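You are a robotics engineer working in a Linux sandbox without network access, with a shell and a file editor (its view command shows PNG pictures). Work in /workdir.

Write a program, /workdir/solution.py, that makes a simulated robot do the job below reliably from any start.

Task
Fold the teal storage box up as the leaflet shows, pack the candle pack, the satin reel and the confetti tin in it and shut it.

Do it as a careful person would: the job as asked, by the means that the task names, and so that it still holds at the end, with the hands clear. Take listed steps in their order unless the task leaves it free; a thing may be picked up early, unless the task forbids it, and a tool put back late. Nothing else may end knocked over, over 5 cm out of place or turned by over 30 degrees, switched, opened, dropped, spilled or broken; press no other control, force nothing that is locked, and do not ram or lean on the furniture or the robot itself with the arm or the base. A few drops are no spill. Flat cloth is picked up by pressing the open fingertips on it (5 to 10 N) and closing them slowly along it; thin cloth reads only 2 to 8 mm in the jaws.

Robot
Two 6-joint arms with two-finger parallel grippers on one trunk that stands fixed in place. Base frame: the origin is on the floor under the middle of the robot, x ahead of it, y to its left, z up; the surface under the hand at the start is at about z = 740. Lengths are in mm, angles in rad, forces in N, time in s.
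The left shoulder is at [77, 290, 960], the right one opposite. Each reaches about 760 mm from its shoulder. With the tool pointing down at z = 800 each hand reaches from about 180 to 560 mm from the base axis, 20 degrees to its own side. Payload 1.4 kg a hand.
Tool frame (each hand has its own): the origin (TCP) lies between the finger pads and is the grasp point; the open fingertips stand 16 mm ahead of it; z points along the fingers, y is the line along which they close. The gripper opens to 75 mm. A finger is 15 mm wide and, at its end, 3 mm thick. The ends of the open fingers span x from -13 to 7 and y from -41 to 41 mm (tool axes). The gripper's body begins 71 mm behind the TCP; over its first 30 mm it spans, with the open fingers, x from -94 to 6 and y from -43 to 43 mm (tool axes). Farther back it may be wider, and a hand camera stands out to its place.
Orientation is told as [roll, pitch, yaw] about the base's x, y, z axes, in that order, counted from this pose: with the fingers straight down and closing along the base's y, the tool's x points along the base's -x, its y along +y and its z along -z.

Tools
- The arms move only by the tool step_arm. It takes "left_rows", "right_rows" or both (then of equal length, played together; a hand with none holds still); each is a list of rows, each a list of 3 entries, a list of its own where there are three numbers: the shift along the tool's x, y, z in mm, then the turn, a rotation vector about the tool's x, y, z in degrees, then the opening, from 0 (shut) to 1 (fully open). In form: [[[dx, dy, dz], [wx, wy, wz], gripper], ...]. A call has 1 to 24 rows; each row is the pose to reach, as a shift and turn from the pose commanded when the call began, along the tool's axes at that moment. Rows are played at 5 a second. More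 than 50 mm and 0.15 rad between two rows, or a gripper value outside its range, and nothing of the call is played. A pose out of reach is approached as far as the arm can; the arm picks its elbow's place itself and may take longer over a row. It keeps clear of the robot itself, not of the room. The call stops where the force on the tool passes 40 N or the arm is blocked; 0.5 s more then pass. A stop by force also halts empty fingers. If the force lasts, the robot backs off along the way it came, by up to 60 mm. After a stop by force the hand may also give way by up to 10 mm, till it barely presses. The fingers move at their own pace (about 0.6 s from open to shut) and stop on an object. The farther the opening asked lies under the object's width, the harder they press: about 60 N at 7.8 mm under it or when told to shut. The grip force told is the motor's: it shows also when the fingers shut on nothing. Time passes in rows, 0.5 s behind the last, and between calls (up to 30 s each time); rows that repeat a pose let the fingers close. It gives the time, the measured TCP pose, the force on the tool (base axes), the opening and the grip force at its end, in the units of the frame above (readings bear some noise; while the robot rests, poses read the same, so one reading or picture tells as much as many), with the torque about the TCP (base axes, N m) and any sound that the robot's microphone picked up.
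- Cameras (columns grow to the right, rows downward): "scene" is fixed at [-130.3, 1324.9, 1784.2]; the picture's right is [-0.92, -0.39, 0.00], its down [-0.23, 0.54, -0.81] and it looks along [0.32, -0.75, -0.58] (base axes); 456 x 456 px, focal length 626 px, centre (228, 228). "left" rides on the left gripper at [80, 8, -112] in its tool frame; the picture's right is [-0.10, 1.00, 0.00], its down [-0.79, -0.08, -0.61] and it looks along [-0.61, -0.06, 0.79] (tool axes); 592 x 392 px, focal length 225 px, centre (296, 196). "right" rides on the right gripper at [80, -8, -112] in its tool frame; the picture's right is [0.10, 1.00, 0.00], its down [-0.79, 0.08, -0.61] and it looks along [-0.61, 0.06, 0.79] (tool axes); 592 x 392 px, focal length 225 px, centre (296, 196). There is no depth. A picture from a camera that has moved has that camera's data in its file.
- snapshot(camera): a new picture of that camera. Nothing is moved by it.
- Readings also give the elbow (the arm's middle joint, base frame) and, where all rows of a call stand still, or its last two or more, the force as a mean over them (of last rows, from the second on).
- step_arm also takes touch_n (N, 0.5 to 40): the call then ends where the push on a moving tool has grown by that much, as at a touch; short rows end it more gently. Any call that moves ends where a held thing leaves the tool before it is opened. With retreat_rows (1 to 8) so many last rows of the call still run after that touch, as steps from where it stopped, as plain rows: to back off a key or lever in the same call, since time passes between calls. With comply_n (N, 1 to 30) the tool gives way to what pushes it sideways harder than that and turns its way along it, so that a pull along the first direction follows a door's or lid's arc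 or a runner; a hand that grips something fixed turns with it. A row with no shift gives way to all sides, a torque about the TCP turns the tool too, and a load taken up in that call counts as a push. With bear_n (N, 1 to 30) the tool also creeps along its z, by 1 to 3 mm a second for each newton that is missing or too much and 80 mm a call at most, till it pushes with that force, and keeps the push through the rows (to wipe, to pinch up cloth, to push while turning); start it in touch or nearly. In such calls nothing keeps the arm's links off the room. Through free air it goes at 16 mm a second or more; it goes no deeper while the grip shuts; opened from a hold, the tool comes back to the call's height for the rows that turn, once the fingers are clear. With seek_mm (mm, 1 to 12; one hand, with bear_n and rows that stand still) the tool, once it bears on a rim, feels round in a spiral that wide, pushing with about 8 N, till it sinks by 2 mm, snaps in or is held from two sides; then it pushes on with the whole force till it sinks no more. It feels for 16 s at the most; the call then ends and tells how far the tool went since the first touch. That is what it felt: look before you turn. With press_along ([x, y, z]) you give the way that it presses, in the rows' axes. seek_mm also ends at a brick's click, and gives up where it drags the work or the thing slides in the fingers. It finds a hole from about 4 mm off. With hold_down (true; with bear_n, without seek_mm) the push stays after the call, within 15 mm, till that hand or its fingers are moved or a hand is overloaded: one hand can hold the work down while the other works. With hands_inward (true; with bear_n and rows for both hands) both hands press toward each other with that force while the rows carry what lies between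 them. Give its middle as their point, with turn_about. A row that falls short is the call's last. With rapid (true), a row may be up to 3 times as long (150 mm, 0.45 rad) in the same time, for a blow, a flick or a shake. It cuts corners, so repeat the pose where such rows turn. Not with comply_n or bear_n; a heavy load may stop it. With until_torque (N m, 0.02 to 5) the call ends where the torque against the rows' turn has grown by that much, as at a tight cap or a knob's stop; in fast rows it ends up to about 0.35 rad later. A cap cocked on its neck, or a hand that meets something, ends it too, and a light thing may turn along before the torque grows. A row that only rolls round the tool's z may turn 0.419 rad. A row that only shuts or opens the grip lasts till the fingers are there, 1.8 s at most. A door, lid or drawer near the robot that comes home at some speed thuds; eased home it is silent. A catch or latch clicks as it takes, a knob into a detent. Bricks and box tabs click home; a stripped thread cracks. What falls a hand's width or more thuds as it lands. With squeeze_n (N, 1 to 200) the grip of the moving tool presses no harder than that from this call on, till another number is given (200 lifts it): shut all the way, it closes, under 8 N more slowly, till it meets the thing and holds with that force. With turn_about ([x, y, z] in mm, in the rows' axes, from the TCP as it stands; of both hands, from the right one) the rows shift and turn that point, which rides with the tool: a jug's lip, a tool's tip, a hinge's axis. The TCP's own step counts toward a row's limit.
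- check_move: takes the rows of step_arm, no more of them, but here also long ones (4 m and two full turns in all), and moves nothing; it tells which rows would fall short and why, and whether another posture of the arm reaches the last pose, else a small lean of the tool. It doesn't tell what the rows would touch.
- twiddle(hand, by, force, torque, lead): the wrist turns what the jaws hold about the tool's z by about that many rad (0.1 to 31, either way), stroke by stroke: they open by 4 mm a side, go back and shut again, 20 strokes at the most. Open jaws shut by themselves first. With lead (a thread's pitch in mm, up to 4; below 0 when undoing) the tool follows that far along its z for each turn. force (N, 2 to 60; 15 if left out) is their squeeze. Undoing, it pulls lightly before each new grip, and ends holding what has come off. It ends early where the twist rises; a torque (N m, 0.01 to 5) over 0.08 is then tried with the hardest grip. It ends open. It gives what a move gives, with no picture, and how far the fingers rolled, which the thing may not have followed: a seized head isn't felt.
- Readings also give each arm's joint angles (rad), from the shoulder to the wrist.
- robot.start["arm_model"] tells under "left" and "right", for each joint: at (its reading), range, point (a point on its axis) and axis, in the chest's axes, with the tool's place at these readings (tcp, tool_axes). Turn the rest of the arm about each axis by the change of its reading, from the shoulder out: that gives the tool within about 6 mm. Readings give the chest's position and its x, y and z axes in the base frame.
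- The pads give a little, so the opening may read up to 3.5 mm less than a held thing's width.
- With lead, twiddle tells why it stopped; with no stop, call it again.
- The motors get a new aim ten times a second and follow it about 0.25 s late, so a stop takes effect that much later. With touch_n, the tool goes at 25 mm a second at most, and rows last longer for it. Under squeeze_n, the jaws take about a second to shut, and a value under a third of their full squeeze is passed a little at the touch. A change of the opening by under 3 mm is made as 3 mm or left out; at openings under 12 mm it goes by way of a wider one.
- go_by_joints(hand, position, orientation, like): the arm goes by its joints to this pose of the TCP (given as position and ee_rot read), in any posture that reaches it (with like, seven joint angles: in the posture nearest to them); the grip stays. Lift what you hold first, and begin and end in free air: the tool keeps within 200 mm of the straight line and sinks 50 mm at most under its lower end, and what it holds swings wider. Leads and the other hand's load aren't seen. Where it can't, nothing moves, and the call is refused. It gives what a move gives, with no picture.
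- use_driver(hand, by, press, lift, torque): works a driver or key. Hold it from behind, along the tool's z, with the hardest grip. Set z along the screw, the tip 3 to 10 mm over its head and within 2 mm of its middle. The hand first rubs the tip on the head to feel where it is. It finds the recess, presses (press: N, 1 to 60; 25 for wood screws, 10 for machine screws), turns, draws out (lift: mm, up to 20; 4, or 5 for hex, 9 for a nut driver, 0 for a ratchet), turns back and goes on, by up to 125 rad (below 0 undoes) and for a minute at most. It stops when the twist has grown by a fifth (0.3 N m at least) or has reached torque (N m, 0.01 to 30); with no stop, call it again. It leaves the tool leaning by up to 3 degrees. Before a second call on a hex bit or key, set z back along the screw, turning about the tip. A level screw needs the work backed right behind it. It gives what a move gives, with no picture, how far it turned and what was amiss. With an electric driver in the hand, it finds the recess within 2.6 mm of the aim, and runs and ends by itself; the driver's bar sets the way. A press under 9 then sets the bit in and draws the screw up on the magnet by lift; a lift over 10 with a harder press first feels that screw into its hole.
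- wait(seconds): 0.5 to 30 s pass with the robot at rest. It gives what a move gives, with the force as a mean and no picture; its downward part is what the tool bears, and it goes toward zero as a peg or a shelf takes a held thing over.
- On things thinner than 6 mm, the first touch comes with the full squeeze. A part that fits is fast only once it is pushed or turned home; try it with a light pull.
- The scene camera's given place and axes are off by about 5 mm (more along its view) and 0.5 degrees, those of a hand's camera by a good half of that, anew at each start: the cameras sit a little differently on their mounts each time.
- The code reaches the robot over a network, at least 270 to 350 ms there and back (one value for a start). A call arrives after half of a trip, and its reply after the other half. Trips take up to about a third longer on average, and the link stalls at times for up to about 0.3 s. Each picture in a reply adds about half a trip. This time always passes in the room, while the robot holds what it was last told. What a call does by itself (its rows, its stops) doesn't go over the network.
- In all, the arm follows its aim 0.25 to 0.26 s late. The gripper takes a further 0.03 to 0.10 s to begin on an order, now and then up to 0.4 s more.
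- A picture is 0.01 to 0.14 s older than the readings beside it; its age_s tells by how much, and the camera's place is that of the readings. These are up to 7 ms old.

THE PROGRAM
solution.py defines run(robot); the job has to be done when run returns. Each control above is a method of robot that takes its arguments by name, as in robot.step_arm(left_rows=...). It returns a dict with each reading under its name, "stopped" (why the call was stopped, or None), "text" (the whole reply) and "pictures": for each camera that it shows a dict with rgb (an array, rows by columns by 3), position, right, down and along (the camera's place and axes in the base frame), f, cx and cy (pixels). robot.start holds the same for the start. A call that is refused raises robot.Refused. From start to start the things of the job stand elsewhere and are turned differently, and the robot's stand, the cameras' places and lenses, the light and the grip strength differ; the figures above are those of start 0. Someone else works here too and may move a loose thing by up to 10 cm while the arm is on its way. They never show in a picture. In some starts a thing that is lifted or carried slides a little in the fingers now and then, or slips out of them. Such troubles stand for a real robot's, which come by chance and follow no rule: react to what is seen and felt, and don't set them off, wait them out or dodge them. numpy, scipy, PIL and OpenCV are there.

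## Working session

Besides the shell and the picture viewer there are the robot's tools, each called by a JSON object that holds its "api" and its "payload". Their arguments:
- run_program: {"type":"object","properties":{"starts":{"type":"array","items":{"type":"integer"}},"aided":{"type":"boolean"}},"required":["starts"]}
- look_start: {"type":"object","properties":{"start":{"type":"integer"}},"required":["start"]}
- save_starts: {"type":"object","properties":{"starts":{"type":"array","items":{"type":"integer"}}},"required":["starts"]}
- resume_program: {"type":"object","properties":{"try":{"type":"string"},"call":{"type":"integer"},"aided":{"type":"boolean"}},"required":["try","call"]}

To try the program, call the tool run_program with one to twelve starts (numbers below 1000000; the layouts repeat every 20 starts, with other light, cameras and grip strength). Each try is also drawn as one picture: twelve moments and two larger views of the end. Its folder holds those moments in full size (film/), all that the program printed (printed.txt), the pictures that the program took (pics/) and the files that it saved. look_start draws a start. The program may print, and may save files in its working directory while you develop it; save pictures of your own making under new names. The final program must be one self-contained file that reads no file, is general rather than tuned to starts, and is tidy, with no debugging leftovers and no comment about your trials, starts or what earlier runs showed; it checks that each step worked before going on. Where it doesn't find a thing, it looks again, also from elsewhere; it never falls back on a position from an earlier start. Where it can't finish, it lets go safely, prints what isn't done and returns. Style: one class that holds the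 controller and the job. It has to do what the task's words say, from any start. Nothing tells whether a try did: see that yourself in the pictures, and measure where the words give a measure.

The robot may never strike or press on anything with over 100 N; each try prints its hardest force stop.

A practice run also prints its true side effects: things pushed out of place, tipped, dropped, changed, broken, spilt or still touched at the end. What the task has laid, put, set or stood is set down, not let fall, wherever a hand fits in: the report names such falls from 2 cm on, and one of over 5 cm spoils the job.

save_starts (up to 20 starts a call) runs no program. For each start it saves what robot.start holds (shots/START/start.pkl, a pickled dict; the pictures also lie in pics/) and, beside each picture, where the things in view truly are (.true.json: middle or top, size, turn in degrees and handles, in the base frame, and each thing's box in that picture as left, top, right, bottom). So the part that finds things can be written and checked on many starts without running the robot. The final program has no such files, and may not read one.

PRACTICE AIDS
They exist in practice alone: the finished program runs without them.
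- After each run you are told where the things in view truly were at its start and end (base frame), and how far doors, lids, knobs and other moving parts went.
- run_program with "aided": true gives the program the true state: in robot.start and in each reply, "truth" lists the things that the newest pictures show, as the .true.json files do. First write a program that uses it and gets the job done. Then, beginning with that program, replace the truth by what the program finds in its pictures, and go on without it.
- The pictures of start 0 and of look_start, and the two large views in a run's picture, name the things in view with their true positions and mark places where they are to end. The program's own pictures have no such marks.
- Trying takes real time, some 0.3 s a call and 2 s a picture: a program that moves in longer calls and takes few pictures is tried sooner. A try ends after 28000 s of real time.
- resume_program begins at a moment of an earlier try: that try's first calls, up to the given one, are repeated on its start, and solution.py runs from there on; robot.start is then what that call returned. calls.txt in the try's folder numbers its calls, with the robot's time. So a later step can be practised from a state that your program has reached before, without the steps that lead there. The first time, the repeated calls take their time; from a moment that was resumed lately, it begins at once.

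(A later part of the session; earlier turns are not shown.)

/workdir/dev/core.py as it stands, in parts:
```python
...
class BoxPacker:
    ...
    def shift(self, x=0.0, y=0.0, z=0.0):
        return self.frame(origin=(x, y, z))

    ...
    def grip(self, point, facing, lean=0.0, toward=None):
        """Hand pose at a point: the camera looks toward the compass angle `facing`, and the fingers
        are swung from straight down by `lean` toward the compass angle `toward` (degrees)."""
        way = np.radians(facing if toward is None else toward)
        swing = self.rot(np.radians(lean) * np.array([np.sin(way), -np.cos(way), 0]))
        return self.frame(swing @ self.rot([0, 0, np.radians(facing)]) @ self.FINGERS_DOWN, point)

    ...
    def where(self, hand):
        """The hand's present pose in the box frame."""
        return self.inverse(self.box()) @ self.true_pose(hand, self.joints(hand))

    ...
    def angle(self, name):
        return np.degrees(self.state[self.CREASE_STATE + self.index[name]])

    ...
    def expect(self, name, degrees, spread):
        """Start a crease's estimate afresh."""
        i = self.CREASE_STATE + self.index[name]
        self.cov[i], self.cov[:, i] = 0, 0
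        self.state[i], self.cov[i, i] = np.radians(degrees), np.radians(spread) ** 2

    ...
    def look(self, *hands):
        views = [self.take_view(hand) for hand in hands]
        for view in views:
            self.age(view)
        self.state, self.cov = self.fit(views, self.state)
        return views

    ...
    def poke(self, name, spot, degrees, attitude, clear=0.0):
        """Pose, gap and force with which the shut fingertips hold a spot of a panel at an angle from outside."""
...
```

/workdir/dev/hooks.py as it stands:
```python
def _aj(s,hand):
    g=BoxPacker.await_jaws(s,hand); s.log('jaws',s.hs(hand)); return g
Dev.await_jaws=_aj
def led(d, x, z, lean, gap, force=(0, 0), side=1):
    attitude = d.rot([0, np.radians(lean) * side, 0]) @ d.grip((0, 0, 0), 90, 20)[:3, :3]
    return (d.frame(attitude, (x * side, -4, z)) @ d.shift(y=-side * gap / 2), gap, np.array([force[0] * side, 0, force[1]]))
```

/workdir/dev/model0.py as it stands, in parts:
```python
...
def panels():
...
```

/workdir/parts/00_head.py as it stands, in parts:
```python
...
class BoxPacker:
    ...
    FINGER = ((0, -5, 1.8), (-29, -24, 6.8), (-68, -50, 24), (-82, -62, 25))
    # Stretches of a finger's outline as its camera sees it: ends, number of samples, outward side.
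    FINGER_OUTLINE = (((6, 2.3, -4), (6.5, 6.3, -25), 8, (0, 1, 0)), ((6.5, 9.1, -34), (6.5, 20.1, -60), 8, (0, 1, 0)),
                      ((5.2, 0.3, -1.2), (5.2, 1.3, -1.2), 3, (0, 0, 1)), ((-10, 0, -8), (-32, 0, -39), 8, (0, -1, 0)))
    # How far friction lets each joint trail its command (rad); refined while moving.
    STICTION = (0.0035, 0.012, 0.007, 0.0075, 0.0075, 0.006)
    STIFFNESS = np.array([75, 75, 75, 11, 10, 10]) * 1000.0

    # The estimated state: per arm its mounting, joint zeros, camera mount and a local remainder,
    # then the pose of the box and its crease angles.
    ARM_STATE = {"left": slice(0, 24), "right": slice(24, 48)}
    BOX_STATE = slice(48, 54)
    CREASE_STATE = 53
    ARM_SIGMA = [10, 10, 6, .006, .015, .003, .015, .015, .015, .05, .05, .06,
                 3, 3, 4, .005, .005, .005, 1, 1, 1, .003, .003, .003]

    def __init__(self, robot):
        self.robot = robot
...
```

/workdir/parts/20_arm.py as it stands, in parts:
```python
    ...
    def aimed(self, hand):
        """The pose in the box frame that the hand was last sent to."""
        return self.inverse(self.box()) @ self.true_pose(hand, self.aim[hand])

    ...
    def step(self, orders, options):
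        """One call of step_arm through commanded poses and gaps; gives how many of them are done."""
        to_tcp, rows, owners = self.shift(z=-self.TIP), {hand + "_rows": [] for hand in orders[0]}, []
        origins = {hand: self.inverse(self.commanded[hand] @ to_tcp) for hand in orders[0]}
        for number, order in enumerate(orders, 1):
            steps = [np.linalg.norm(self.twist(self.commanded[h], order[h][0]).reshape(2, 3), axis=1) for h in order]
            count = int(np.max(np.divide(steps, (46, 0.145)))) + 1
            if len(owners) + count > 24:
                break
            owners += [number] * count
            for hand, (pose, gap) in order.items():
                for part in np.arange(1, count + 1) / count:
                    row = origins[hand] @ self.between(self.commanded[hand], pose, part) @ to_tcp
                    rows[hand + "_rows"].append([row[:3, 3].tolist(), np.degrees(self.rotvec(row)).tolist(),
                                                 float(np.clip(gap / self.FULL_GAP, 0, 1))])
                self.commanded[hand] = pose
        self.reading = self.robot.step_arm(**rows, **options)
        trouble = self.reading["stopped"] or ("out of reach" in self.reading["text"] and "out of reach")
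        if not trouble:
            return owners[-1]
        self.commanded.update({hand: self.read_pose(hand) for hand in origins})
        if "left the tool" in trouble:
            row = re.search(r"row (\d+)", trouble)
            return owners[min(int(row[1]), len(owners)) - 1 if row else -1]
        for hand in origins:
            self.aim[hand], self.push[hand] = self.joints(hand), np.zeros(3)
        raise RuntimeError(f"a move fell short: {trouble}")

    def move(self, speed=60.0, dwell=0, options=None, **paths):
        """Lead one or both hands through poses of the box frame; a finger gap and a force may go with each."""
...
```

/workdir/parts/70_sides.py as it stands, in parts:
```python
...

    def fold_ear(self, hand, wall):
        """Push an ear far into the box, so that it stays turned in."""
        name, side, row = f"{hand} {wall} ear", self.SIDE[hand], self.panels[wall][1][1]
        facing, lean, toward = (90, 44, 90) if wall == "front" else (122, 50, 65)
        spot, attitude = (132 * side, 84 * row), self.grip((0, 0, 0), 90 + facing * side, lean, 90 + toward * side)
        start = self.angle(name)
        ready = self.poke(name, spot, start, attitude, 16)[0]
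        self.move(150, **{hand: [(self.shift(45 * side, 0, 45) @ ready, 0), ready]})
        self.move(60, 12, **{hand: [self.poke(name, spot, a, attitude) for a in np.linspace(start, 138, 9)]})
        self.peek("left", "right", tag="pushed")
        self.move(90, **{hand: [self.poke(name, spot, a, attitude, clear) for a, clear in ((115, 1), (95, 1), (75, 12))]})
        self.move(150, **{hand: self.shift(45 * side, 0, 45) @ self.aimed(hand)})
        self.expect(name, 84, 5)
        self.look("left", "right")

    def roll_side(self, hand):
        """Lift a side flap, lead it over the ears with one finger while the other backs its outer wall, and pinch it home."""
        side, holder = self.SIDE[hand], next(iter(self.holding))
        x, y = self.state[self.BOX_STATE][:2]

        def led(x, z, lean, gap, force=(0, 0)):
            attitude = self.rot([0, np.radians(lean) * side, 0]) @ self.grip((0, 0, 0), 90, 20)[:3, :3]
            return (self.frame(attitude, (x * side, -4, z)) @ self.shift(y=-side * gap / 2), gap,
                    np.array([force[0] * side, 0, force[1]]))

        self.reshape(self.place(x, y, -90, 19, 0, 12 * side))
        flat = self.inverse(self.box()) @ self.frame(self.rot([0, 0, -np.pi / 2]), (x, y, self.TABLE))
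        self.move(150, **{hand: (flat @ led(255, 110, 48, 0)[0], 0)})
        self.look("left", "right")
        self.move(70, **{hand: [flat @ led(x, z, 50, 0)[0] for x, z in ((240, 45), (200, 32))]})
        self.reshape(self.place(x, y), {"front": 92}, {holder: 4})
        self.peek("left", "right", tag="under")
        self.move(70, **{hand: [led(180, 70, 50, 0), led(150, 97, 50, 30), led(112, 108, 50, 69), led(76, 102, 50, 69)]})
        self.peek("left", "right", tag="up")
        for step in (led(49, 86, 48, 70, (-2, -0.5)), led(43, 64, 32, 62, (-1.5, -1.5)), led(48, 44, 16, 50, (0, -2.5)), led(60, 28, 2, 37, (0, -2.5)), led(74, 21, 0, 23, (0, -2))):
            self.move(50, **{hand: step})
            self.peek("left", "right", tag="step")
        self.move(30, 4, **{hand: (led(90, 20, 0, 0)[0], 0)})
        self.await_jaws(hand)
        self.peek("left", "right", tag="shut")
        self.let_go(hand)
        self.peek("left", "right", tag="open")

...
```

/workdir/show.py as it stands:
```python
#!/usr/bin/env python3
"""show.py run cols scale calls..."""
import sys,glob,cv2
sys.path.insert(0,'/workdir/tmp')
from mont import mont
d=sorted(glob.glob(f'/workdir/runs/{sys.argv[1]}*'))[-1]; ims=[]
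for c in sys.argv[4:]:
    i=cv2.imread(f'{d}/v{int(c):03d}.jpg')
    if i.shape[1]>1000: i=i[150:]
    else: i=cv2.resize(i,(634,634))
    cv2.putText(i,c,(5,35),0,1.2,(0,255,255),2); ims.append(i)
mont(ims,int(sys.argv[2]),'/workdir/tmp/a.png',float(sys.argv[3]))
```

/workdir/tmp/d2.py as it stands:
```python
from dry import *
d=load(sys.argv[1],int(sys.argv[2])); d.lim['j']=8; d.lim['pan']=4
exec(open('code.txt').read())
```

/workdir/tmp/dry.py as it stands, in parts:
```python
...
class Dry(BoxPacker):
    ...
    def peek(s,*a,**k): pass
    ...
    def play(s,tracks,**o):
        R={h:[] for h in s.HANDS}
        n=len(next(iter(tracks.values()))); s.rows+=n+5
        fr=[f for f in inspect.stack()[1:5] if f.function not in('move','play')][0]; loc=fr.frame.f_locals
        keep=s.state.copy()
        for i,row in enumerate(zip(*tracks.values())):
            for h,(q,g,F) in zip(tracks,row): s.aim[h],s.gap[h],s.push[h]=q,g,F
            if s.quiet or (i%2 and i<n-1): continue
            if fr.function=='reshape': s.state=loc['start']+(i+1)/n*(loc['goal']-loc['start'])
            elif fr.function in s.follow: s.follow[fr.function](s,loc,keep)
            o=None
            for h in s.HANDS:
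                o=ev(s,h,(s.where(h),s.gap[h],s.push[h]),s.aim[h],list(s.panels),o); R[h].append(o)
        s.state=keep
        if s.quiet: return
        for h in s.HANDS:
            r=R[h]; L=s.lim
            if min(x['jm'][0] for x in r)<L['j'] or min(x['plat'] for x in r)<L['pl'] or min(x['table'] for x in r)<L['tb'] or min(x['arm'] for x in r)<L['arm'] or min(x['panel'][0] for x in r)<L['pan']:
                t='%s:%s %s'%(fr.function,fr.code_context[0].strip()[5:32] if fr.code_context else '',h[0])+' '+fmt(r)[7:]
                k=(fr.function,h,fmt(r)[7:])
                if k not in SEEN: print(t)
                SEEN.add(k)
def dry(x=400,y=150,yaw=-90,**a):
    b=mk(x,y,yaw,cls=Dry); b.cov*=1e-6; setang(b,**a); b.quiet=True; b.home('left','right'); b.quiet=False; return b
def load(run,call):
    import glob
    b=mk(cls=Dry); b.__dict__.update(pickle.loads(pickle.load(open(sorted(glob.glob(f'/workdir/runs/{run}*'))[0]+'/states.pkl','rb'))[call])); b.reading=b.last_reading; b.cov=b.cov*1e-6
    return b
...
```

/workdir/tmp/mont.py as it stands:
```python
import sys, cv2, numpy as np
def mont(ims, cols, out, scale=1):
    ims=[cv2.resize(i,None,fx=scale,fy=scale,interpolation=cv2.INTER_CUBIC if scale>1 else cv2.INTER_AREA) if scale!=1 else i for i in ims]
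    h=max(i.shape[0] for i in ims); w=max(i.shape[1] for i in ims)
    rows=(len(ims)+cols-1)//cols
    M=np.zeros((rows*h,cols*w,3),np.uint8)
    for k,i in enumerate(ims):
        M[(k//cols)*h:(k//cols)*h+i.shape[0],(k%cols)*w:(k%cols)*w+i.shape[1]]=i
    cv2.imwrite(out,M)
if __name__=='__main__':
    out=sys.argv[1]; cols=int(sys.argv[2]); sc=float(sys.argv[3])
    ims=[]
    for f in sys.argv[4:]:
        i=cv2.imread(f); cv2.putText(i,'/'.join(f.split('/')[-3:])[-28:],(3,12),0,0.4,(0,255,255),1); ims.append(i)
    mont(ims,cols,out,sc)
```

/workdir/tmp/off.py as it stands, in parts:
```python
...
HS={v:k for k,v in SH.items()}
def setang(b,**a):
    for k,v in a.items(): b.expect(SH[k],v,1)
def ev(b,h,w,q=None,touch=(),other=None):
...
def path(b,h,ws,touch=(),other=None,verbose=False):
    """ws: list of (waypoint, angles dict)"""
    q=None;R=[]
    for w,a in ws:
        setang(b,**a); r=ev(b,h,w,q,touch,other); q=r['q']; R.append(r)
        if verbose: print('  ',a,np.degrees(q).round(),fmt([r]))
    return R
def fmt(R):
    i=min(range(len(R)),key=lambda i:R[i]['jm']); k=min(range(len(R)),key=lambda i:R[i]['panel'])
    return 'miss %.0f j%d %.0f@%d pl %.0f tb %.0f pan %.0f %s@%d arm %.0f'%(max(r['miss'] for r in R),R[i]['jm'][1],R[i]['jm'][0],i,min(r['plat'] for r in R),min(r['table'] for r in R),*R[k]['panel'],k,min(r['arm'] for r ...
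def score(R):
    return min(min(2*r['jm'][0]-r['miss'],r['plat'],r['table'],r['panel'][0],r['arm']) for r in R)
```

```bash
cd /workdir/tmp && cat > s1.py <<'EOF'
from dry import *
import itertools
d=load('046',119)
keep=d.state.copy(); print({n:round(d.angle(n)) for n in list(d.panels)[1:] if abs(d.angle(n))>1})
o=ev(d,'right',(d.where('right'),2.5),d.aim['right'],list(d.panels))
name='left back ear'
for a,cl in((0,14),(45,0),(90,0),(140,0)):
    res=[]
    for facing,lean,toward,sp in itertools.product(range(-45,130,15),(30,40,50,60),range(-30,100,15),((-136,84),)):
        d.state=keep.copy()
        att=d.grip((0,0,0),facing,lean,toward)
        R=path(d,'left',[(d.poke(name,sp,a,att,cl),{HS[name]:a})],[name],o); res.append((score(R),facing,lean,toward,fmt(R)))
    res.sort(reverse=True); print(a)
    for r in res[:7]: print(r[1:],round(r[0]))
EOF
time python3 s1.py
```

```text
{'front': 89, 'back': 92, 'right front ear': 88, 'right back ear': 88, 'left top': 1, 'left inner': 1}
0
(105, 30, -15, 'miss 0 j4 17@0 pl 215 tb 54 pan 30 Lo/tip@0 arm 167') 30
(120, 40, 0, 'miss 0 j4 26@0 pl 204 tb 38 pan 30 Lbe/fing@0 arm 173') 30
(105, 40, 0, 'miss 0 j4 25@0 pl 193 tb 50 pan 29 Lo/tip@0 arm 189') 29
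(105, 50, 0, 'miss 0 j4 17@0 pl 191 tb 32 pan 29 Lo/tip@0 arm 206') 29
(90, 30, -15, 'miss 0 j4 17@0 pl 210 tb 58 pan 29 Lo/tip@0 arm 188') 29
(105, 30, 0, 'miss 0 j4 31@0 pl 195 tb 58 pan 29 Lw/fing@0 arm 166') 29
(120, 30, 0, 'miss 0 j4 31@0 pl 206 tb 54 pan 29 Lbe/fing@0 arm 149') 29
45
(120, 50, 30, 'miss 0 j5 38@0 pl 97 tb 46 pan 23 Lo/tip@0 arm 179') 23
(105, 50, 15, 'miss 0 j5 37@0 pl 113 tb 46 pan 23 Lo/tip@0 arm 185') 23
(90, 50, 0, 'miss 0 j4 28@0 pl 136 tb 46 pan 23 Lo/tip@0 arm 185') 23
(120, 60, 30, 'miss 0 j5 28@0 pl 91 tb 32 pan 23 Lo/tip@0 arm 186') 23
(105, 60, 15, 'miss 0 j5 28@0 pl 110 tb 31 pan 23 Lo/tip@0 arm 187') 23
(90, 60, 0, 'miss 0 j4 18@0 pl 136 tb 31 pan 23 Lo/tip@0 arm 187') 23
(120, 40, 30, 'miss 0 j5 48@0 pl 107 tb 53 pan 23 Lw/body@0 arm 158') 23
90
(120, 60, 30, 'miss 0 j5 28@0 pl 73 tb 31 pan 23 Lo/tip@0 arm 150') 23
(-15, 30, 45, 'miss 0 j6 23@0 pl 129 tb 58 pan 22 Lo/tip@0 arm 57') 22
(105, 60, 30, 'miss 0 j5 28@0 pl 70 tb 31 pan 21 Lo/tip@0 arm 149') 21
(0, 30, 45, 'miss 0 j3 34@0 pl 149 tb 59 pan 21 Lo/tip@0 arm 64') 21
(15, 30, 60, 'miss 0 j3 32@0 pl 131 tb 59 pan 21 Lfe/fing@0 arm 61') 21
(-15, 40, 30, 'miss 0 j6 16@0 pl 130 tb 52 pan 20 Lo/tip@0 arm 77') 20
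(-15, 30, 30, 'miss 0 j6 19@0 pl 139 tb 59 pan 20 Lw/body@0 arm 64') 20
140
(-30, 30, 45, 'miss 0 j6 15@0 pl 129 tb 59 pan 18 tuck/wrist@0 arm 32') 18
(90, 50, 90, 'miss 0 j3 22@0 pl 64 tb 26 pan 17 F/body@0 arm 19') 17
(-15, 30, 60, 'miss 0 j3 32@0 pl 137 tb 59 pan 16 F/body@0 arm 18') 16
(0, 30, 60, 'miss 0 j3 34@0 pl 148 tb 59 pan 16 F/body@0 arm 22') 16
(-15, 40, 30, 'miss 0 j6 25@0 pl 144 tb 53 pan 14 Lw/body@0 arm 46') 14
(0, 40, 30, 'miss 0 j3 37@0 pl 162 tb 54 pan 14 Lw/body@0 arm 52') 14
(-30, 40, 30, 'miss 0 j6 10@0 pl 130 tb 52 pan 14 F/body@0 arm 44') 14
real	0m22.588s
user	0m22.637s
sys	0m0.132s
```

```bash
cd /workdir/tmp && cat > s1.py <<'EOF'
from dry import *
import itertools
from scipy.optimize import minimize
d=load('046',119)
keep=d.state.copy()
o=ev(d,'right',(d.where('right'),2.5),d.aim['right'],list(d.panels))
def f(p,name,sp):
    d.state=keep.copy()
    if 'back' in name: setang(d,Lfe=85)
    ws=[(d.poke(name,sp,a,d.grip((0,0,0),*(p[:3]+(p[3:]-p[:3])*a/145)),cl),{HS[name]:a}) for a,cl in((0,14),(0,0),(35,0),(70,0),(110,0),(145,0))]
    R=path(d,'left',ws,[name],o); return score(R),fmt(R)
rng=np.random.default_rng(0)
for name,sp,p0 in(('left back ear',(-135,84),(105,45,0,90,50,70)),('left back ear',(-135,84),(15,45,0,-15,38,35)),('left front ear',(-133,-84),(15,40,15,0,40,0)),('left front ear',(-133,-84),(105,40,15,90,40,0))):
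    p=np.array(p0,float); b=f(p,name,sp); print(p,b)
    for it in range(120):
        q=p+rng.normal(0,6,6).round(); c=f(q,name,sp)
        if c[0]>b[0]: p,b=q,c
    print('  ->',p,b)
EOF
time python3 s1.py
```

```text
[105.  45.   0.  90.  50.  70.] (np.float64(-1.2848175744997699), 'miss 0 j4 22@0 pl 62 tb 29 pan -1 Lfe/tip@4 arm 66')
  -> [ 93.  58.   1. 101.  48.  74.] (np.float64(-0.9509119148390313), 'miss 0 j4 11@0 pl 59 tb 33 pan -1 Lfe/tip@4 arm 71')
[ 15.  45.   0. -15.  38.  35.] (np.float64(-1.367888441740737), 'miss 0 j6 22@2 pl 145 tb 40 pan -1 Lw/fing@2 arm 40')
  -> [-11.  53.  29. -22.  52.  20.] (np.float64(-0.4480318928612401), 'miss 0 j6 4@3 pl 127 tb 30 pan -0 Lfe/tip@4 arm 65')
[15. 40. 15.  0. 40.  0.] (np.float64(9.626713294246414), 'miss 0 j6 26@2 pl 78 tb 52 pan 10 Lfe/fing@5 arm 54')
  -> [-5. 42. 30. -4. 37. -6.] (np.float64(12.178845476402373), 'miss 0 j6 10@0 pl 60 tb 53 pan 12 Lw/wrist@5 arm 50')
[105.  40.  15.  90.  40.   0.] (np.float64(-0.7780059346217304), 'miss 0 j3 46@0 pl 20 tb 54 pan -1 Lw/body@4 arm 104')
  -> [108.  42.  12.  92.  37.   1.] (np.float64(-0.5576155914086395), 'miss 0 j5 46@1 pl 25 tb 50 pan -1 Lw/body@5 arm 100')
real	0m23.113s
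user	0m23.082s
sys	0m0.180s
```

```bash
cd /workdir/tmp && sed -i "s/if 'back' in name: setang(d,Lfe=85)/if 'front' in name: setang(d,Lbe=85)/" s1.py && sed -i "s/,('left front ear',(-133,-84),(105,40,15,90,40,0))//; s/(-135,84)/(-133,84)/g" s1.py && time python3 s1.py
```

```text
[105.  45.   0.  90.  50.  70.] (np.float64(2.3350977704331983), 'miss 0 j4 22@0 pl 64 tb 29 pan 2 Lw/fing@4 arm 68')
  -> [79. 60. 11. 90. 54. 70.] (np.float64(11.62038156730768), 'miss 0 j3 20@5 pl 61 tb 18 pan 12 Lw/fing@5 arm 68')
[ 15.  45.   0. -15.  38.  35.] (np.float64(-1.3795103817562304), 'miss 0 j6 23@2 pl 146 tb 40 pan -1 Lw/fing@2 arm 41')
  -> [  5.  58.   3. -20.  51.  32.] (np.float64(2.4094637451245653), 'miss 0 j6 3@2 pl 126 tb 3 pan 2 Lw/fing@0 arm 59')
[15. 40. 15.  0. 40.  0.] (np.float64(9.378915253736793), 'miss 0 j6 26@2 pl 78 tb 52 pan 9 Lbe/tip@4 arm 54')
  -> [13. 31. 41.  1. 36. -3.] (np.float64(10.081936518687128), 'miss 0 j3 19@0 pl 62 tb 61 pan 10 Lbe/tip@4 arm 50')
real	0m15.022s
user	0m15.045s
sys	0m0.144s
```

```bash
cd /workdir && python3 - <<'EOF'
p='parts/70_sides.py'; s=open(p).read()
a=s.index('    def fold_ear'); b=s.index('    def roll_side')
s=s[:a]+'''    def fold_ear(self, hand, wall):
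        """Push an ear far into the box and hold it there, so that it stays turned in."""
        name, side = f"{hand} {wall} ear", self.SIDE[hand]
        spot, (first, last) = (132 * side, 84 * self.panels[wall][1][1]), np.array(self.EAR_ATTITUDES[name])

        def at(degrees, clear=0.0):
            return self.poke(name, spot, degrees, self.grip((0, 0, 0), *(first + (last - first) * degrees / 140)), clear)

        start, away = self.angle(name), self.shift(45 * side, 0, 30)
        self.move(150, **{hand: [(away @ at(start, 16)[0], 0), at(start, 16)]})
        self.move(60, 12, **{hand: [at(a) for a in np.linspace(start, 138, 9)]})
        self.peek("left", "right", tag="pushed")
        self.move(90, **{hand: [at(115, 1), at(95, 1), at(75, 12)]})
        self.move(150, **{hand: away @ self.aimed(hand)})
        self.expect(name, 84, 5)
        self.look("left", "right")

'''+s[b:]
open(p,'w').write(s)
p='parts/00_head.py'; s=open(p).read()
s=s.replace('''
    # The estimated state:''','''    # Attitudes of the hand (see `grip`) at the start and at the end of folding each ear.
    EAR_ATTITUDES = {"right front ear": ((180, 44, 180), (180, 44, 180)), "right back ear": ((212, 50, 155), (212, 50, 155)),
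                     "left front ear": ((15, 35, 25), (3, 37, 0)), "left back ear": ((85, 57, 10), (90, 53, 68))}

    # The estimated state:''')
open(p,'w').write(s)
p='parts/20_arm.py'; s=open(p).read()
s=s.replace('''            return owners[min(int(row[1]), len(owners)) - 1 if row else -1]''','''            return owners[min(int(row[1]), len(owners)) - 1 if row else -1] - 1''')
open(p,'w').write(s)
EOF
N=30 ./D "d.holding['right']='right back ear'
d.look('left','right')
d.move(150,left=[d.grip((-190,-30,120),30,30),(d.grip((-210,50,90),80,50,10),0)])
d.fold_ear('left','back')
d.move(150,left=[d.grip((-200,-20,90),50,40,40)])
d.fold_ear('left','front')" 046 119
```

```text
<module>: r j5 61@0 pl 38 tb 37 pan -1 Rfe/fing@0 arm 61
fold_ear:move(150, **{hand: [(away @ r j5 61@0 pl 38 tb 37 pan -1 Rfe/fing@0 arm 203
fold_ear:move(60, 12, **{hand: [at(a r j5 61@0 pl 38 tb 37 pan -1 Rfe/fing@0 arm 69
fold_ear:move(90, **{hand: [at(115,  r j5 61@0 pl 38 tb 37 pan -1 Rfe/fing@0 arm 84
fold_ear:move(150, **{hand: away @ s r j5 61@0 pl 38 tb 37 pan -1 Rfe/fing@0 arm 174
<module>: r j5 61@0 pl 38 tb 37 pan -1 Rfe/fing@0 arm 174
fold_ear:move(150, **{hand: [(away @ r j5 61@0 pl 38 tb 37 pan -1 Rfe/fing@0 arm 109
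fold_ear:move(60, 12, **{hand: [at(a r j5 61@0 pl 38 tb 37 pan -1 Rfe/fing@0 arm 37
fold_ear:move(90, **{hand: [at(115,  r j5 61@0 pl 38 tb 37 pan -1 Rfe/fing@0 arm 44
fold_ear:move(150, **{hand: away @ s r j5 61@0 pl 38 tb 37 pan -1 Rfe/fing@0 arm 108
```

{"api": "resume_program", "payload": {"try": "046_start0", "call": 119, "aided": true}}

```text
start 0: the program ran to its end; ended at 247 s after 22 calls; force stops 0; side effects: box is still touched; box right front ear is still touched; box right back ear is still touched; box right side is still touched; picture: runs/047_start0/film.png
truly, at the start (base frame, mm): teal storage box middle [388.0, 138.0, 741.0], turned -102.0 degrees; candle pack middle [543.0, -152.0, 753.0], turned -80.0 degrees; teal storage box inside top [392.0, 137.0, 743.0], turned -102.0 degrees; satin reel middle [448.0, -162.0, 754.0], turned -93.0 degrees; confetti tin middle [369.0, -172.0, 754.0], turned -73.0 degrees; parts tray middle [463.0, -161.0, 745.0], turned -83.0 degrees; teal storage box front wall middle [303.0, 156.0, 741.0], turned to 0.0 degrees (shut 90.0, open 0.0); teal storage box right inner wall middle [347.0, -49.0, 741.0], turned to 0.0 degrees (shut 90.0, open 0.0); teal storage box right front ear middle [280.0, 44.0, 741.0], turned to -0.0 degrees (shut 90.0, open 0.0); teal storage box right wall top middle [354.0, -17.0, 741.0], turned to 0.0 degrees (shut 90.0, open 0.0); teal storage box right outer wall middle [361.0, 16.0, 741.0], turned to -0.0 degrees (shut 90.0, open 0.0); teal storage box left front ear middle [329.0, 268.0, 741.0], turned to -0.0 degrees (shut 90.0, open 0.0); teal storage box right back ear middle [447.0, 7.0, 741.0], turned to 0.0 degrees (shut 90.0, open 0.0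); teal storage box back wall middle [473.0, 119.0, 741.0], turned to -0.0 degrees (shut 90.0, open 0.0); teal storage box left outer wall middle [414.0, 259.0, 741.0], turned to -0.0 degrees (shut 90.0, open 0.0); teal storage box left wall top middle [421.0, 292.0, 741.0], turned to 0.0 degrees (shut 90.0, open 0.0)
truly, at the end (base frame, mm): teal storage box middle [387.0, 157.0, 741.0], turned -90.0 degrees; candle pack middle [543.0, -152.0, 753.0], turned -80.0 degrees; teal storage box inside top [391.0, 157.0, 743.0], turned -90.0 degrees; satin reel middle [448.0, -162.0, 754.0], turned -93.0 degrees; confetti tin middle [369.0, -172.0, 754.0], turned -73.0 degrees; teal storage box right front ear middle [354.0, 66.0, 771.0], turned to 88.3 degrees (shut 90.0, open 0.0); teal storage box right back ear middle [417.0, 66.0, 770.0], turned to 88.4 degrees (shut 90.0, open 0.0); teal storage box right outer wall middle [386.0, 33.0, 742.0], turned to 0.0 degrees (shut 90.0, open 0.0); teal storage box right wall top middle [386.0, -1.0, 742.0], turned to 0.5 degrees (shut 90.0, open 0.0); teal storage box left inner wall middle [387.0, 348.0, 743.0], turned to 1.1 degrees (shut 90.0, open 0.0); teal storage box left wall top middle [387.0, 315.0, 742.0], turned to 1.0 degrees (shut 90.0, open 0.0); teal storage box left outer wall middle [387.0, 281.0, 742.0], turned to 0.1 degrees (shut 90.0, open 0.0); teal storage box left front ear middle [355.0, 248.0, 771.0], turned to 86.2 degrees (shut 90.0, open 0.0); teal storage box right inner wall middle [386.0, -34.0, 742.0], turned to -0.0 degrees (shut 90.0, open 0.0); teal storage box front wall middle [330.0, 157.0, 772.0], turned to 89.1 degrees (shut 90.0, open 0.0); teal storage box back wall middle [442.0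, 157.0, 772.0], turned to 92.4 degrees (shut 90.0, open 0.0)
truly, parts that move: teal storage box front wall turns from 90 (shut) to 0 (open) degrees: 0 at the start, 0 to 89.1 on the way, 89.1 at the end; teal storage box right inner wall turns from 90 (shut) to 0 (open) degrees: 0 at the start, 0 to 0 on the way, -0 at the end; teal storage box right front ear turns from 90 (shut) to 0 (open) degrees: -0 at the start, -0 to 89.3 on the way, 88.3 at the end; teal storage box right wall top turns from 90 (shut) to 0 (open) degrees: 0 at the start, 0 to 0.6 on the way, 0.5 at the end; teal storage box right outer wall turns from 90 (shut) to 0 (open) degrees: -0 at the start, -0 to -0 on the way, 0 at the end; teal storage box left front ear turns from 90 (shut) to 0 (open) degrees: -0 at the start, -0 to 149.6 on the way, 86.2 at the end; teal storage box right back ear turns from 90 (shut) to 0 (open) degrees: 0 at the start, 0 to 89.8 on the way, 88.4 at the end; teal storage box back wall turns from 90 (shut) to 0 (open) degrees: -0 at the start, -0 to 92.4 on the way, 92.4 at the end
```

```bash
cd /workdir && ./L 0
```

```text
/workdir/runs/047_start0
[127] pushed box 386,157,741 y-90 t0 B=92 F=89 Lbe=139 Lt=1 Rbe=88 Rfe=88 | l [-61.2  24.7  28.7] off[0.5 0.8 1.3] F[-2  1 -2] g0.0 | r [92.7  3.4  7. ] off[0.  0.6 0.4] F[ 2  0 11] g2.2
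[137] pushed box 387,157,741 y-90 t0 B=92 F=89 Lbe=94 Lfe=149 Lt=1 Rbe=88 Rfe=88 | l [-59.6 -34.5  28.7] off[ 2.6 -9.5 -0.8] F[-2  0  2] g0.0 | r [92.3  3.6  7.2] off[-0.1  0.6  0.4] F[ 1  0 11] g2.2
[141] end 245.9 cpu 2
```

```bash
cd /workdir && cat runs/047_start0/log.txt | cut -c1-200; ./show.py 047 2 0.6 130 131 140 141
```

```text
[127] pushed box 386,157,741 y-90 t0 B=92 F=89 Lbe=139 Lt=1 Rbe=88 Rfe=88 | l [-61.2  24.7  28.7] off[0.5 0.8 1.3] F[-2  1 -2] g0.0 | r [92.7  3.4  7. ] off[0.  0.6 0.4] F[ 2  0 11] g2.2
[137] pushed box 387,157,741 y-90 t0 B=92 F=89 Lbe=94 Lfe=149 Lt=1 Rbe=88 Rfe=88 | l [-59.6 -34.5  28.7] off[ 2.6 -9.5 -0.8] F[-2  0  2] g0.0 | r [92.3  3.6  7.2] off[-0.1  0.6  0.4] F[ 1  0 11] g2.2
[141] end 245.9 cpu 2
```

View /workdir/tmp/a.png

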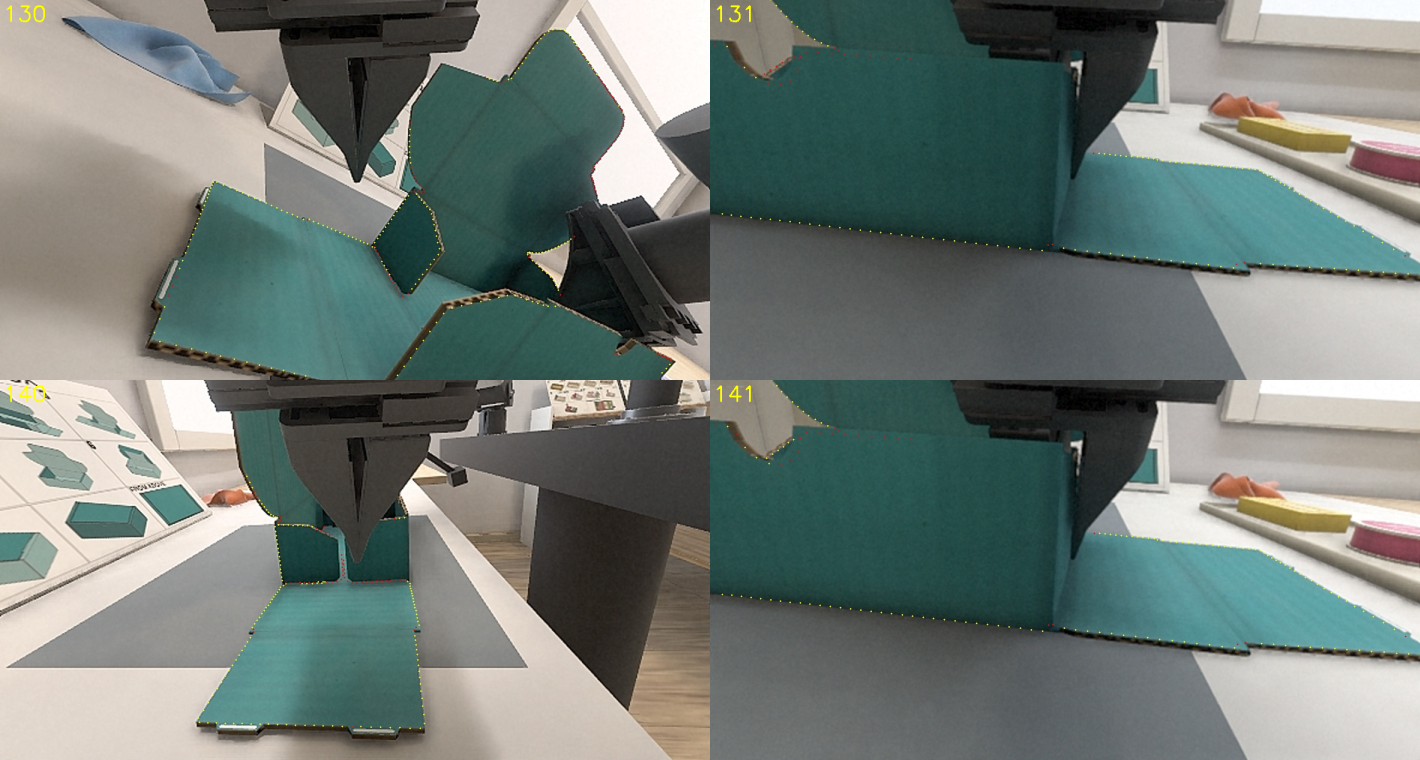

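```bash
cd /workdir && sed -i 's/self.reshape(self.place(x, y), {"front": 92}, {holder: 4})/self.reshape(self.place(x, y), press={holder: 4})/' parts/70_sides.py && N=30 ./D "d.roll_side('left')" 047 141
```

```text
reshape:move(60, 1, **{hand: [(self r j5 63@0 pl 43 tb 34 pan -1 Rfe/fing@2 arm 142
roll_side:move(150, **{hand: (flat @  r j5 66@0 pl 56 tb 34 pan -1 Rfe/fing@0 arm 178
roll_side:move(70, **{hand: [flat @ l r j5 66@0 pl 56 tb 34 pan -1 Rfe/fing@0 arm 267
reshape:move(60, 1, **{hand: [(self r j5 60@2 pl 47 tb 35 pan -1 Rfe/fing@2 arm 247
roll_side:move(70, **{hand: [led(180, r j5 60@0 pl 47 tb 37 pan -1 Rfe/fing@0 arm 105
roll_side:move(50, **{hand: step}) l j5 36@0 pl 67 tb 50 pan -1 Lw/fing@2 arm 99
roll_side:move(50, **{hand: step}) r j5 60@0 pl 47 tb 37 pan -1 Rfe/fing@0 arm 84
roll_side:move(50, **{hand: step}) l j3 43@1 pl 66 tb 53 pan -1 lid/fing@1 arm 99
roll_side:move(50, **{hand: step}) r j5 60@0 pl 47 tb 37 pan -1 Rfe/fing@0 arm 73
roll_side:move(50, **{hand: step}) l j3 43@0 pl 64 tb 60 pan -1 Lw/body@0 arm 99
roll_side:move(50, **{hand: step}) r j5 60@0 pl 47 tb 37 pan -1 Rfe/fing@0 arm 74
roll_side:move(50, **{hand: step}) l j3 43@0 pl 63 tb 66 pan -16 tuck/wrist@1 arm 99
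roll_side:move(50, **{hand: step}) r j5 60@0 pl 47 tb 37 pan -1 Rfe/fing@0 arm 53
roll_side:move(50, **{hand: step}) l j3 44@0 pl 64 tb 61 pan -21 tuck/wrist@0 arm 99
roll_side:move(50, **{hand: step}) r j5 60@0 pl 47 tb 37 pan -1 Rfe/fing@0 arm 54
roll_side:move(30, 4, **{hand: (led(9 l j3 44@0 pl 66 tb 60 pan -21 tuck/wrist@0 arm 99
roll_side:move(30, 4, **{hand: (led(9 r j5 60@0 pl 47 tb 37 pan -1 Rfe/fing@0 arm 57
pause:play({hand: [(self.aim[hand l j3 44@0 pl 68 tb 60 pan -20 tuck/wrist@0 arm 99
pause:play({hand: [(self.aim[hand r j5 60@0 pl 47 tb 37 pan -1 Rfe/fing@0 arm 59
let_go:move(80, **{hand: [(pose, g l j3 44@2 pl 65 tb 60 pan -20 tuck/wrist@0 arm 99
let_go:move(80, **{hand: [(pose, g r j5 60@0 pl 47 tb 37 pan -1 Rfe/fing@0 arm 56
```

```bash
cd /workdir && sed -i "s/d.lim\['j'\]=8; d.lim\['pan'\]=4/d.lim['j']=8; d.lim['pan']=4; d.only=1/" tmp/d2.py && python3 - <<'EOF'
p='tmp/dry.py'; s=open(p).read()
s=s.replace("""            r=R[h]; L=s.lim
""","""            r=R[h]; L=s.lim
            if getattr(s,'only',0):
                if h not in tracks: continue
                for x,y in zip(r,R['right']): x['arm']=y['arm']
""")
open(p,'w').write(s)
EOF
sed -i 's/@ self.grip((0, 0, 0), 90, 20)\[:3, :3\]/@ self.grip((0, 0, 0), 90, 31)[:3, :3]/' parts/70_sides.py && N=30 ./D "d.lim['pan']=10; d.roll_side('left')" 047 141
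```

```text
reshape:move(60, 1, **{hand: [(self r j5 63@0 pl 43 tb 34 pan -1 Rfe/fing@2 arm 142
roll_side:move(70, **{hand: [flat @ l l j5 31@3 pl 52 tb 42 pan 2 Li/fing@4 arm 267
reshape:move(60, 1, **{hand: [(self r j5 60@2 pl 47 tb 35 pan -1 Rfe/fing@2 arm 244
roll_side:move(50, **{hand: step}) l j3 30@1 pl 47 tb 50 pan 7 lid/fing@1 arm 74
roll_side:move(50, **{hand: step}) l j3 30@0 pl 44 tb 56 pan 7 lid/fing@0 arm 74
roll_side:move(50, **{hand: step}) l j3 31@0 pl 44 tb 61 pan 5 Lfe/fing@1 arm 51
roll_side:move(50, **{hand: step}) l j3 32@0 pl 46 tb 56 pan 3 Lfe/fing@0 arm 51
roll_side:move(30, 4, **{hand: (led(9 l j3 32@0 pl 49 tb 55 pan -1 Lfe/fing@0 arm 53
pause:play({hand: [(self.aim[hand l j3 32@0 pl 52 tb 55 pan 0 Lfe/fing@0 arm 56
let_go:move(80, **{hand: [(pose, g l j3 29@3 pl 33 tb 55 pan 5 Lfe/fing@0 arm 55
```

{"api": "resume_program", "payload": {"try": "047_start0", "call": 141, "aided": true}}

```text
start 0: the program ran to its end; ended at 247 s after 0 calls; force stops 0; side effects: box is still touched; box right front ear is still touched; box right back ear is still touched; box right side is still touched; picture: runs/048_start0/film.png
truly, at the start (base frame, mm): teal storage box middle [388.0, 138.0, 741.0], turned -102.0 degrees; candle pack middle [543.0, -152.0, 753.0], turned -80.0 degrees; teal storage box inside top [392.0, 137.0, 743.0], turned -102.0 degrees; satin reel middle [448.0, -162.0, 754.0], turned -93.0 degrees; confetti tin middle [369.0, -172.0, 754.0], turned -73.0 degrees; parts tray middle [463.0, -161.0, 745.0], turned -83.0 degrees; teal storage box front wall middle [303.0, 156.0, 741.0], turned to 0.0 degrees (shut 90.0, open 0.0); teal storage box right inner wall middle [347.0, -49.0, 741.0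], turned to 0.0 degrees (shut 90.0, open 0.0); teal storage box right front ear middle [280.0, 44.0, 741.0], turned to -0.0 degrees (shut 90.0, open 0.0); teal storage box right wall top middle [354.0, -17.0, 741.0], turned to 0.0 degrees (shut 90.0, open 0.0); teal storage box right outer wall middle [361.0, 16.0, 741.0], turned to -0.0 degrees (shut 90.0, open 0.0); teal storage box left front ear middle [329.0, 268.0, 741.0], turned to -0.0 degrees (shut 90.0, open 0.0); teal storage box right back ear middle [447.0, 7.0, 741.0], turned to 0.0 degrees (shut 90.0, open 0.0); teal storage box back wall middle [473.0, 119.0, 741.0], turned to -0.0 degrees (shut 90.0, open 0.0); teal storage box left outer wall middle [414.0, 259.0, 741.0], turned to -0.0 degrees (shut 90.0, open 0.0); teal storage box left wall top middle [421.0, 292.0, 741.0], turned to 0.0 degrees (shut 90.0, open 0.0)
truly, at the end (base frame, mm): teal storage box middle [387.0, 157.0, 741.0], turned -90.0 degrees; candle pack middle [543.0, -152.0, 753.0], turned -80.0 degrees; teal storage box inside top [391.0, 157.0, 743.0], turned -90.0 degrees; satin reel middle [448.0, -162.0, 754.0], turned -93.0 degrees; confetti tin middle [369.0, -172.0, 754.0], turned -73.0 degrees; teal storage box right front ear middle [354.0, 66.0, 771.0], turned to 88.3 degrees (shut 90.0, open 0.0); teal storage box right back ear middle [417.0, 66.0, 770.0], turned to 88.4 degrees (shut 90.0, open 0.0); teal storage box right outer wall middle [386.0, 33.0, 742.0], turned to 0.0 degrees (shut 90.0, open 0.0); teal storage box right wall top middle [386.0, -1.0, 742.0], turned to 0.5 degrees (shut 90.0, open 0.0); teal storage box left inner wall middle [387.0, 348.0, 743.0], turned to 1.1 degrees (shut 90.0,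 open 0.0); teal storage box left wall top middle [387.0, 315.0, 742.0], turned to 1.0 degrees (shut 90.0, open 0.0); teal storage box left outer wall middle [387.0, 281.0, 742.0], turned to 0.1 degrees (shut 90.0, open 0.0); teal storage box left front ear middle [355.0, 248.0, 771.0], turned to 86.2 degrees (shut 90.0, open 0.0); teal storage box right inner wall middle [386.0, -34.0, 742.0], turned to -0.0 degrees (shut 90.0, open 0.0); teal storage box front wall middle [330.0, 157.0, 772.0], turned to 89.1 degrees (shut 90.0, open 0.0); teal storage box back wall middle [442.0, 157.0, 772.0], turned to 92.4 degrees (shut 90.0, open 0.0)
truly, parts that move: teal storage box front wall turns from 90 (shut) to 0 (open) degrees: 0 at the start, 0 to 89.1 on the way, 89.1 at the end; teal storage box right inner wall turns from 90 (shut) to 0 (open) degrees: 0 at the start, 0 to 0 on the way, -0 at the end; teal storage box right front ear turns from 90 (shut) to 0 (open) degrees: -0 at the start, -0 to 88.3 on the way, 88.3 at the end; teal storage box right wall top turns from 90 (shut) to 0 (open) degrees: 0 at the start, 0 to 0.6 on the way, 0.5 at the end; teal storage box right outer wall turns from 90 (shut) to 0 (open) degrees: -0 at the start, -0 to -0 on the way, 0 at the end; teal storage box left front ear turns from 90 (shut) to 0 (open) degrees: -0 at the start, -0 to 149.6 on the way, 86.2 at the end; teal storage box right back ear turns from 90 (shut) to 0 (open) degrees: 0 at the start, 0 to 88.4 on the way, 88.4 at the end; teal storage box back wall turns from 90 (shut) to 0 (open) degrees: -0 at the start, -0 to 92.4 on the way, 92.4 at the end
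```

```bash
cd /workdir && ./L 0 | sed 's/ | r \[.*//'
```

```text
/workdir/runs/048_start0
[141] d.lim['pan']=10; d.roll_side('left') / AttributeError: 'Dev' object has no attribute 'lim'. Did you mean: 'aim'?
[141] end 245.9 cpu 1
```

```bash
cd /workdir && echo "Dev.lim={}" >> dev/hooks.py && ./B "d.roll_side('left')" 047 141
```

```text
(no output)
```

{"api": "resume_program", "payload": {"try": "047_start0", "call": 141, "aided": true}}

```text
start 0: the program ran to its end; ended at 285 s after 33 calls; force stops 0; side effects: box right front ear is still touched; box right back ear is still touched; picture: runs/049_start0/film.png
truly, at the start (base frame, mm): teal storage box middle [388.0, 138.0, 741.0], turned -102.0 degrees; candle pack middle [543.0, -152.0, 753.0], turned -80.0 degrees; teal storage box inside top [392.0, 137.0, 743.0], turned -102.0 degrees; satin reel middle [448.0, -162.0, 754.0], turned -93.0 degrees; confetti tin middle [369.0, -172.0, 754.0], turned -73.0 degrees; parts tray middle [463.0, -161.0, 745.0], turned -83.0 degrees; teal storage box front wall middle [303.0, 156.0, 741.0], turned to 0.0 degrees (shut 90.0, open 0.0); teal storage box right inner wall middle [347.0, -49.0, 741.0], turned to 0.0 degrees (shut 90.0, open 0.0); teal storage box right front ear middle [280.0, 44.0, 741.0], turned to -0.0 degrees (shut 90.0, open 0.0); teal storage box right wall top middle [354.0, -17.0, 741.0], turned to 0.0 degrees (shut 90.0, open 0.0); teal storage box right outer wall middle [361.0, 16.0, 741.0], turned to -0.0 degrees (shut 90.0, open 0.0); teal storage box left front ear middle [329.0, 268.0, 741.0], turned to -0.0 degrees (shut 90.0, open 0.0); teal storage box right back ear middle [447.0, 7.0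, 741.0], turned to 0.0 degrees (shut 90.0, open 0.0); teal storage box back wall middle [473.0, 119.0, 741.0], turned to -0.0 degrees (shut 90.0, open 0.0); teal storage box left outer wall middle [414.0, 259.0, 741.0], turned to -0.0 degrees (shut 90.0, open 0.0); teal storage box left wall top middle [421.0, 292.0, 741.0], turned to 0.0 degrees (shut 90.0, open 0.0)
truly, at the end (base frame, mm): teal storage box middle [387.0, 156.0, 742.0], turned -90.0 degrees; candle pack middle [543.0, -152.0, 753.0], turned -80.0 degrees; satin reel middle [448.0, -162.0, 754.0], turned -93.0 degrees; confetti tin middle [369.0, -172.0, 754.0], turned -73.0 degrees; teal storage box right front ear middle [354.0, 66.0, 772.0], turned to 90.6 degrees (shut 90.0, open 0.0); teal storage box right back ear middle [418.0, 66.0, 770.0], turned to 90.6 degrees (shut 90.0, open 0.0); teal storage box right outer wall middle [386.0, 32.0, 742.0], turned to 0.8 degrees (shut 90.0, open 0.0); teal storage box left front ear middle [355.0, 247.0, 772.0], turned to 86.2 degrees (shut 90.0, open 0.0); teal storage box right wall top middle [386.0, -2.0, 742.0], turned to 0.6 degrees (shut 90.0, open 0.0); teal storage box left back ear middle [419.0, 250.0, 770.0], turned to 80.2 degrees (shut 90.0, open 0.0); teal storage box left inner wall middle [388.0, 314.0, 778.0], turned to 1.7 degrees (shut 90.0, open 0.0); teal storage box left outer wall middle [387.0, 280.0, 742.0], turned to 0.0 degrees (shut 90.0, open 0.0); teal storage box left lid wing middle [441.0, 260.0, 858.0], turned to 0.4 degrees (shut 90.0, open 0.0); teal storage box left wall top middle [388.0, 311.0, 745.0], turned to 81.6 degrees (shut 90.0, open 0.0); teal storage box front wall middle [329.0, 156.0, 772.0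], turned to 87.9 degrees (shut 90.0, open 0.0); teal storage box right inner wall middle [386.0, -35.0, 743.0], turned to 0.2 degrees (shut 90.0, open 0.0)
truly, parts that move: teal storage box front wall turns from 90 (shut) to 0 (open) degrees: 0 at the start, 0 to 89.1 on the way, 87.9 at the end; teal storage box right inner wall turns from 90 (shut) to 0 (open) degrees: 0 at the start, 0 to 0.2 on the way, 0.2 at the end; teal storage box right front ear turns from 90 (shut) to 0 (open) degrees: -0 at the start, -0 to 90.6 on the way, 90.6 at the end; teal storage box right wall top turns from 90 (shut) to 0 (open) degrees: 0 at the start, 0 to 0.6 on the way, 0.6 at the end; teal storage box right outer wall turns from 90 (shut) to 0 (open) degrees: -0 at the start, -0 to 10.5 on the way, 0.8 at the end; teal storage box left front ear turns from 90 (shut) to 0 (open) degrees: -0 at the start, -0 to 95.4 on the way, 86.2 at the end; teal storage box right back ear turns from 90 (shut) to 0 (open) degrees: 0 at the start, 0 to 90.6 on the way, 90.6 at the end; teal storage box back wall turns from 90 (shut) to 0 (open) degrees: -0 at the start, -0 to 92.4 on the way, 91 at the end
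```

```bash
cd /workdir && ./L 0 | sed 's/ | r \[.*//'
```

```text
/workdir/runs/049_start0
[149] under box 387,157,744 y-91 t1 B=92 F=88 Li=12 Lo=5 Lt=14 Rbe=90 Rfe=90 Ro=1 | l [-199.4   -4.8   25.1] off[-0.2 -0.7 -1.5] F[-3  0 -3] g0.0
[152] up box 388,158,743 y-91 t1 Lbe=80 Lfe=86 Li=9 Lo=11 Lt=112 Rbe=90 Rfe=90 Ro=1 | l [-108.7    0.7   72.7] off[-10.5   4.7  -2.9] F[-5  4 -2] g68.9
[155] step box 387,157,742 y-90 t0 F=87 Lbe=95 Lfe=95 Li=8 Lo=4 Lt=146 Rbe=90 Rfe=90 Ro=1 | l [-72.8  -3.5  61.4] off[-0.4  0.5  1.4] F[-3  0  0] g68.9
[158] step box 387,157,742 y-90 t0 F=87 Lbe=84 Lfe=93 Li=7 Lt=143 Rbe=90 Rfe=90 Ro=1 | l [-64.6  -5.1  48.9] off[ 4.7 -1.1  1.3] F[-2  3 -2] g61.6
[161] step box 386,157,742 y-90 t0 F=87 Lbe=80 Lfe=90 Li=6 Lt=137 Rbe=90 Rfe=90 | l [-70.   -3.9  37.4] off[2.  0.1 0.3] F[0 0 0] g49.5
[164] step box 386,157,741 y-90 t0 B=91 F=87 Lbe=80 Lfe=86 Li=6 Lt=135 Rbe=90 Rfe=90 | l [-78.2  -2.9  28.3] off[0.3 1.1 0.9] F[-1 -6  7] g37.2
[167] step box 387,157,741 y-90 t0 F=87 Lbe=81 Lfe=86 Li=6 Lt=135 Rbe=89 Rfe=89 | l [-85.7  -1.8  26.1] off[-0.2  2.2  5.1] F[ 0 -3 11] g23.1
[169] jaws l [-90.4  -4.8  21.6] off[-0.4 -0.8  1.6] F[ 0 -1  6] g2.0
[171] shut box 387,156,741 y-90 t0 F=87 Lbe=80 Lfe=90 Li=1 Lt=81 Rbe=90 Rfe=90 | l [-90.4  -4.8  21.6] off[-0.4 -0.8  1.6] F[ 0 -1  6] g2.0
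[174] open box 387,156,742 y-90 t0 F=87 Lbe=80 Lfe=86 Li=1 Lt=81 Rbe=90 Rfe=90 | l [-90.4 -27.3  61. ] off[-0.2  0.6  0.8] F[-1  4 -2] g39.8
[174] end 283.8 cpu 2
```

```bash
cd /workdir && ./show.py 049 2 0.55 148 151 154 173
```

```text
(no output)
```

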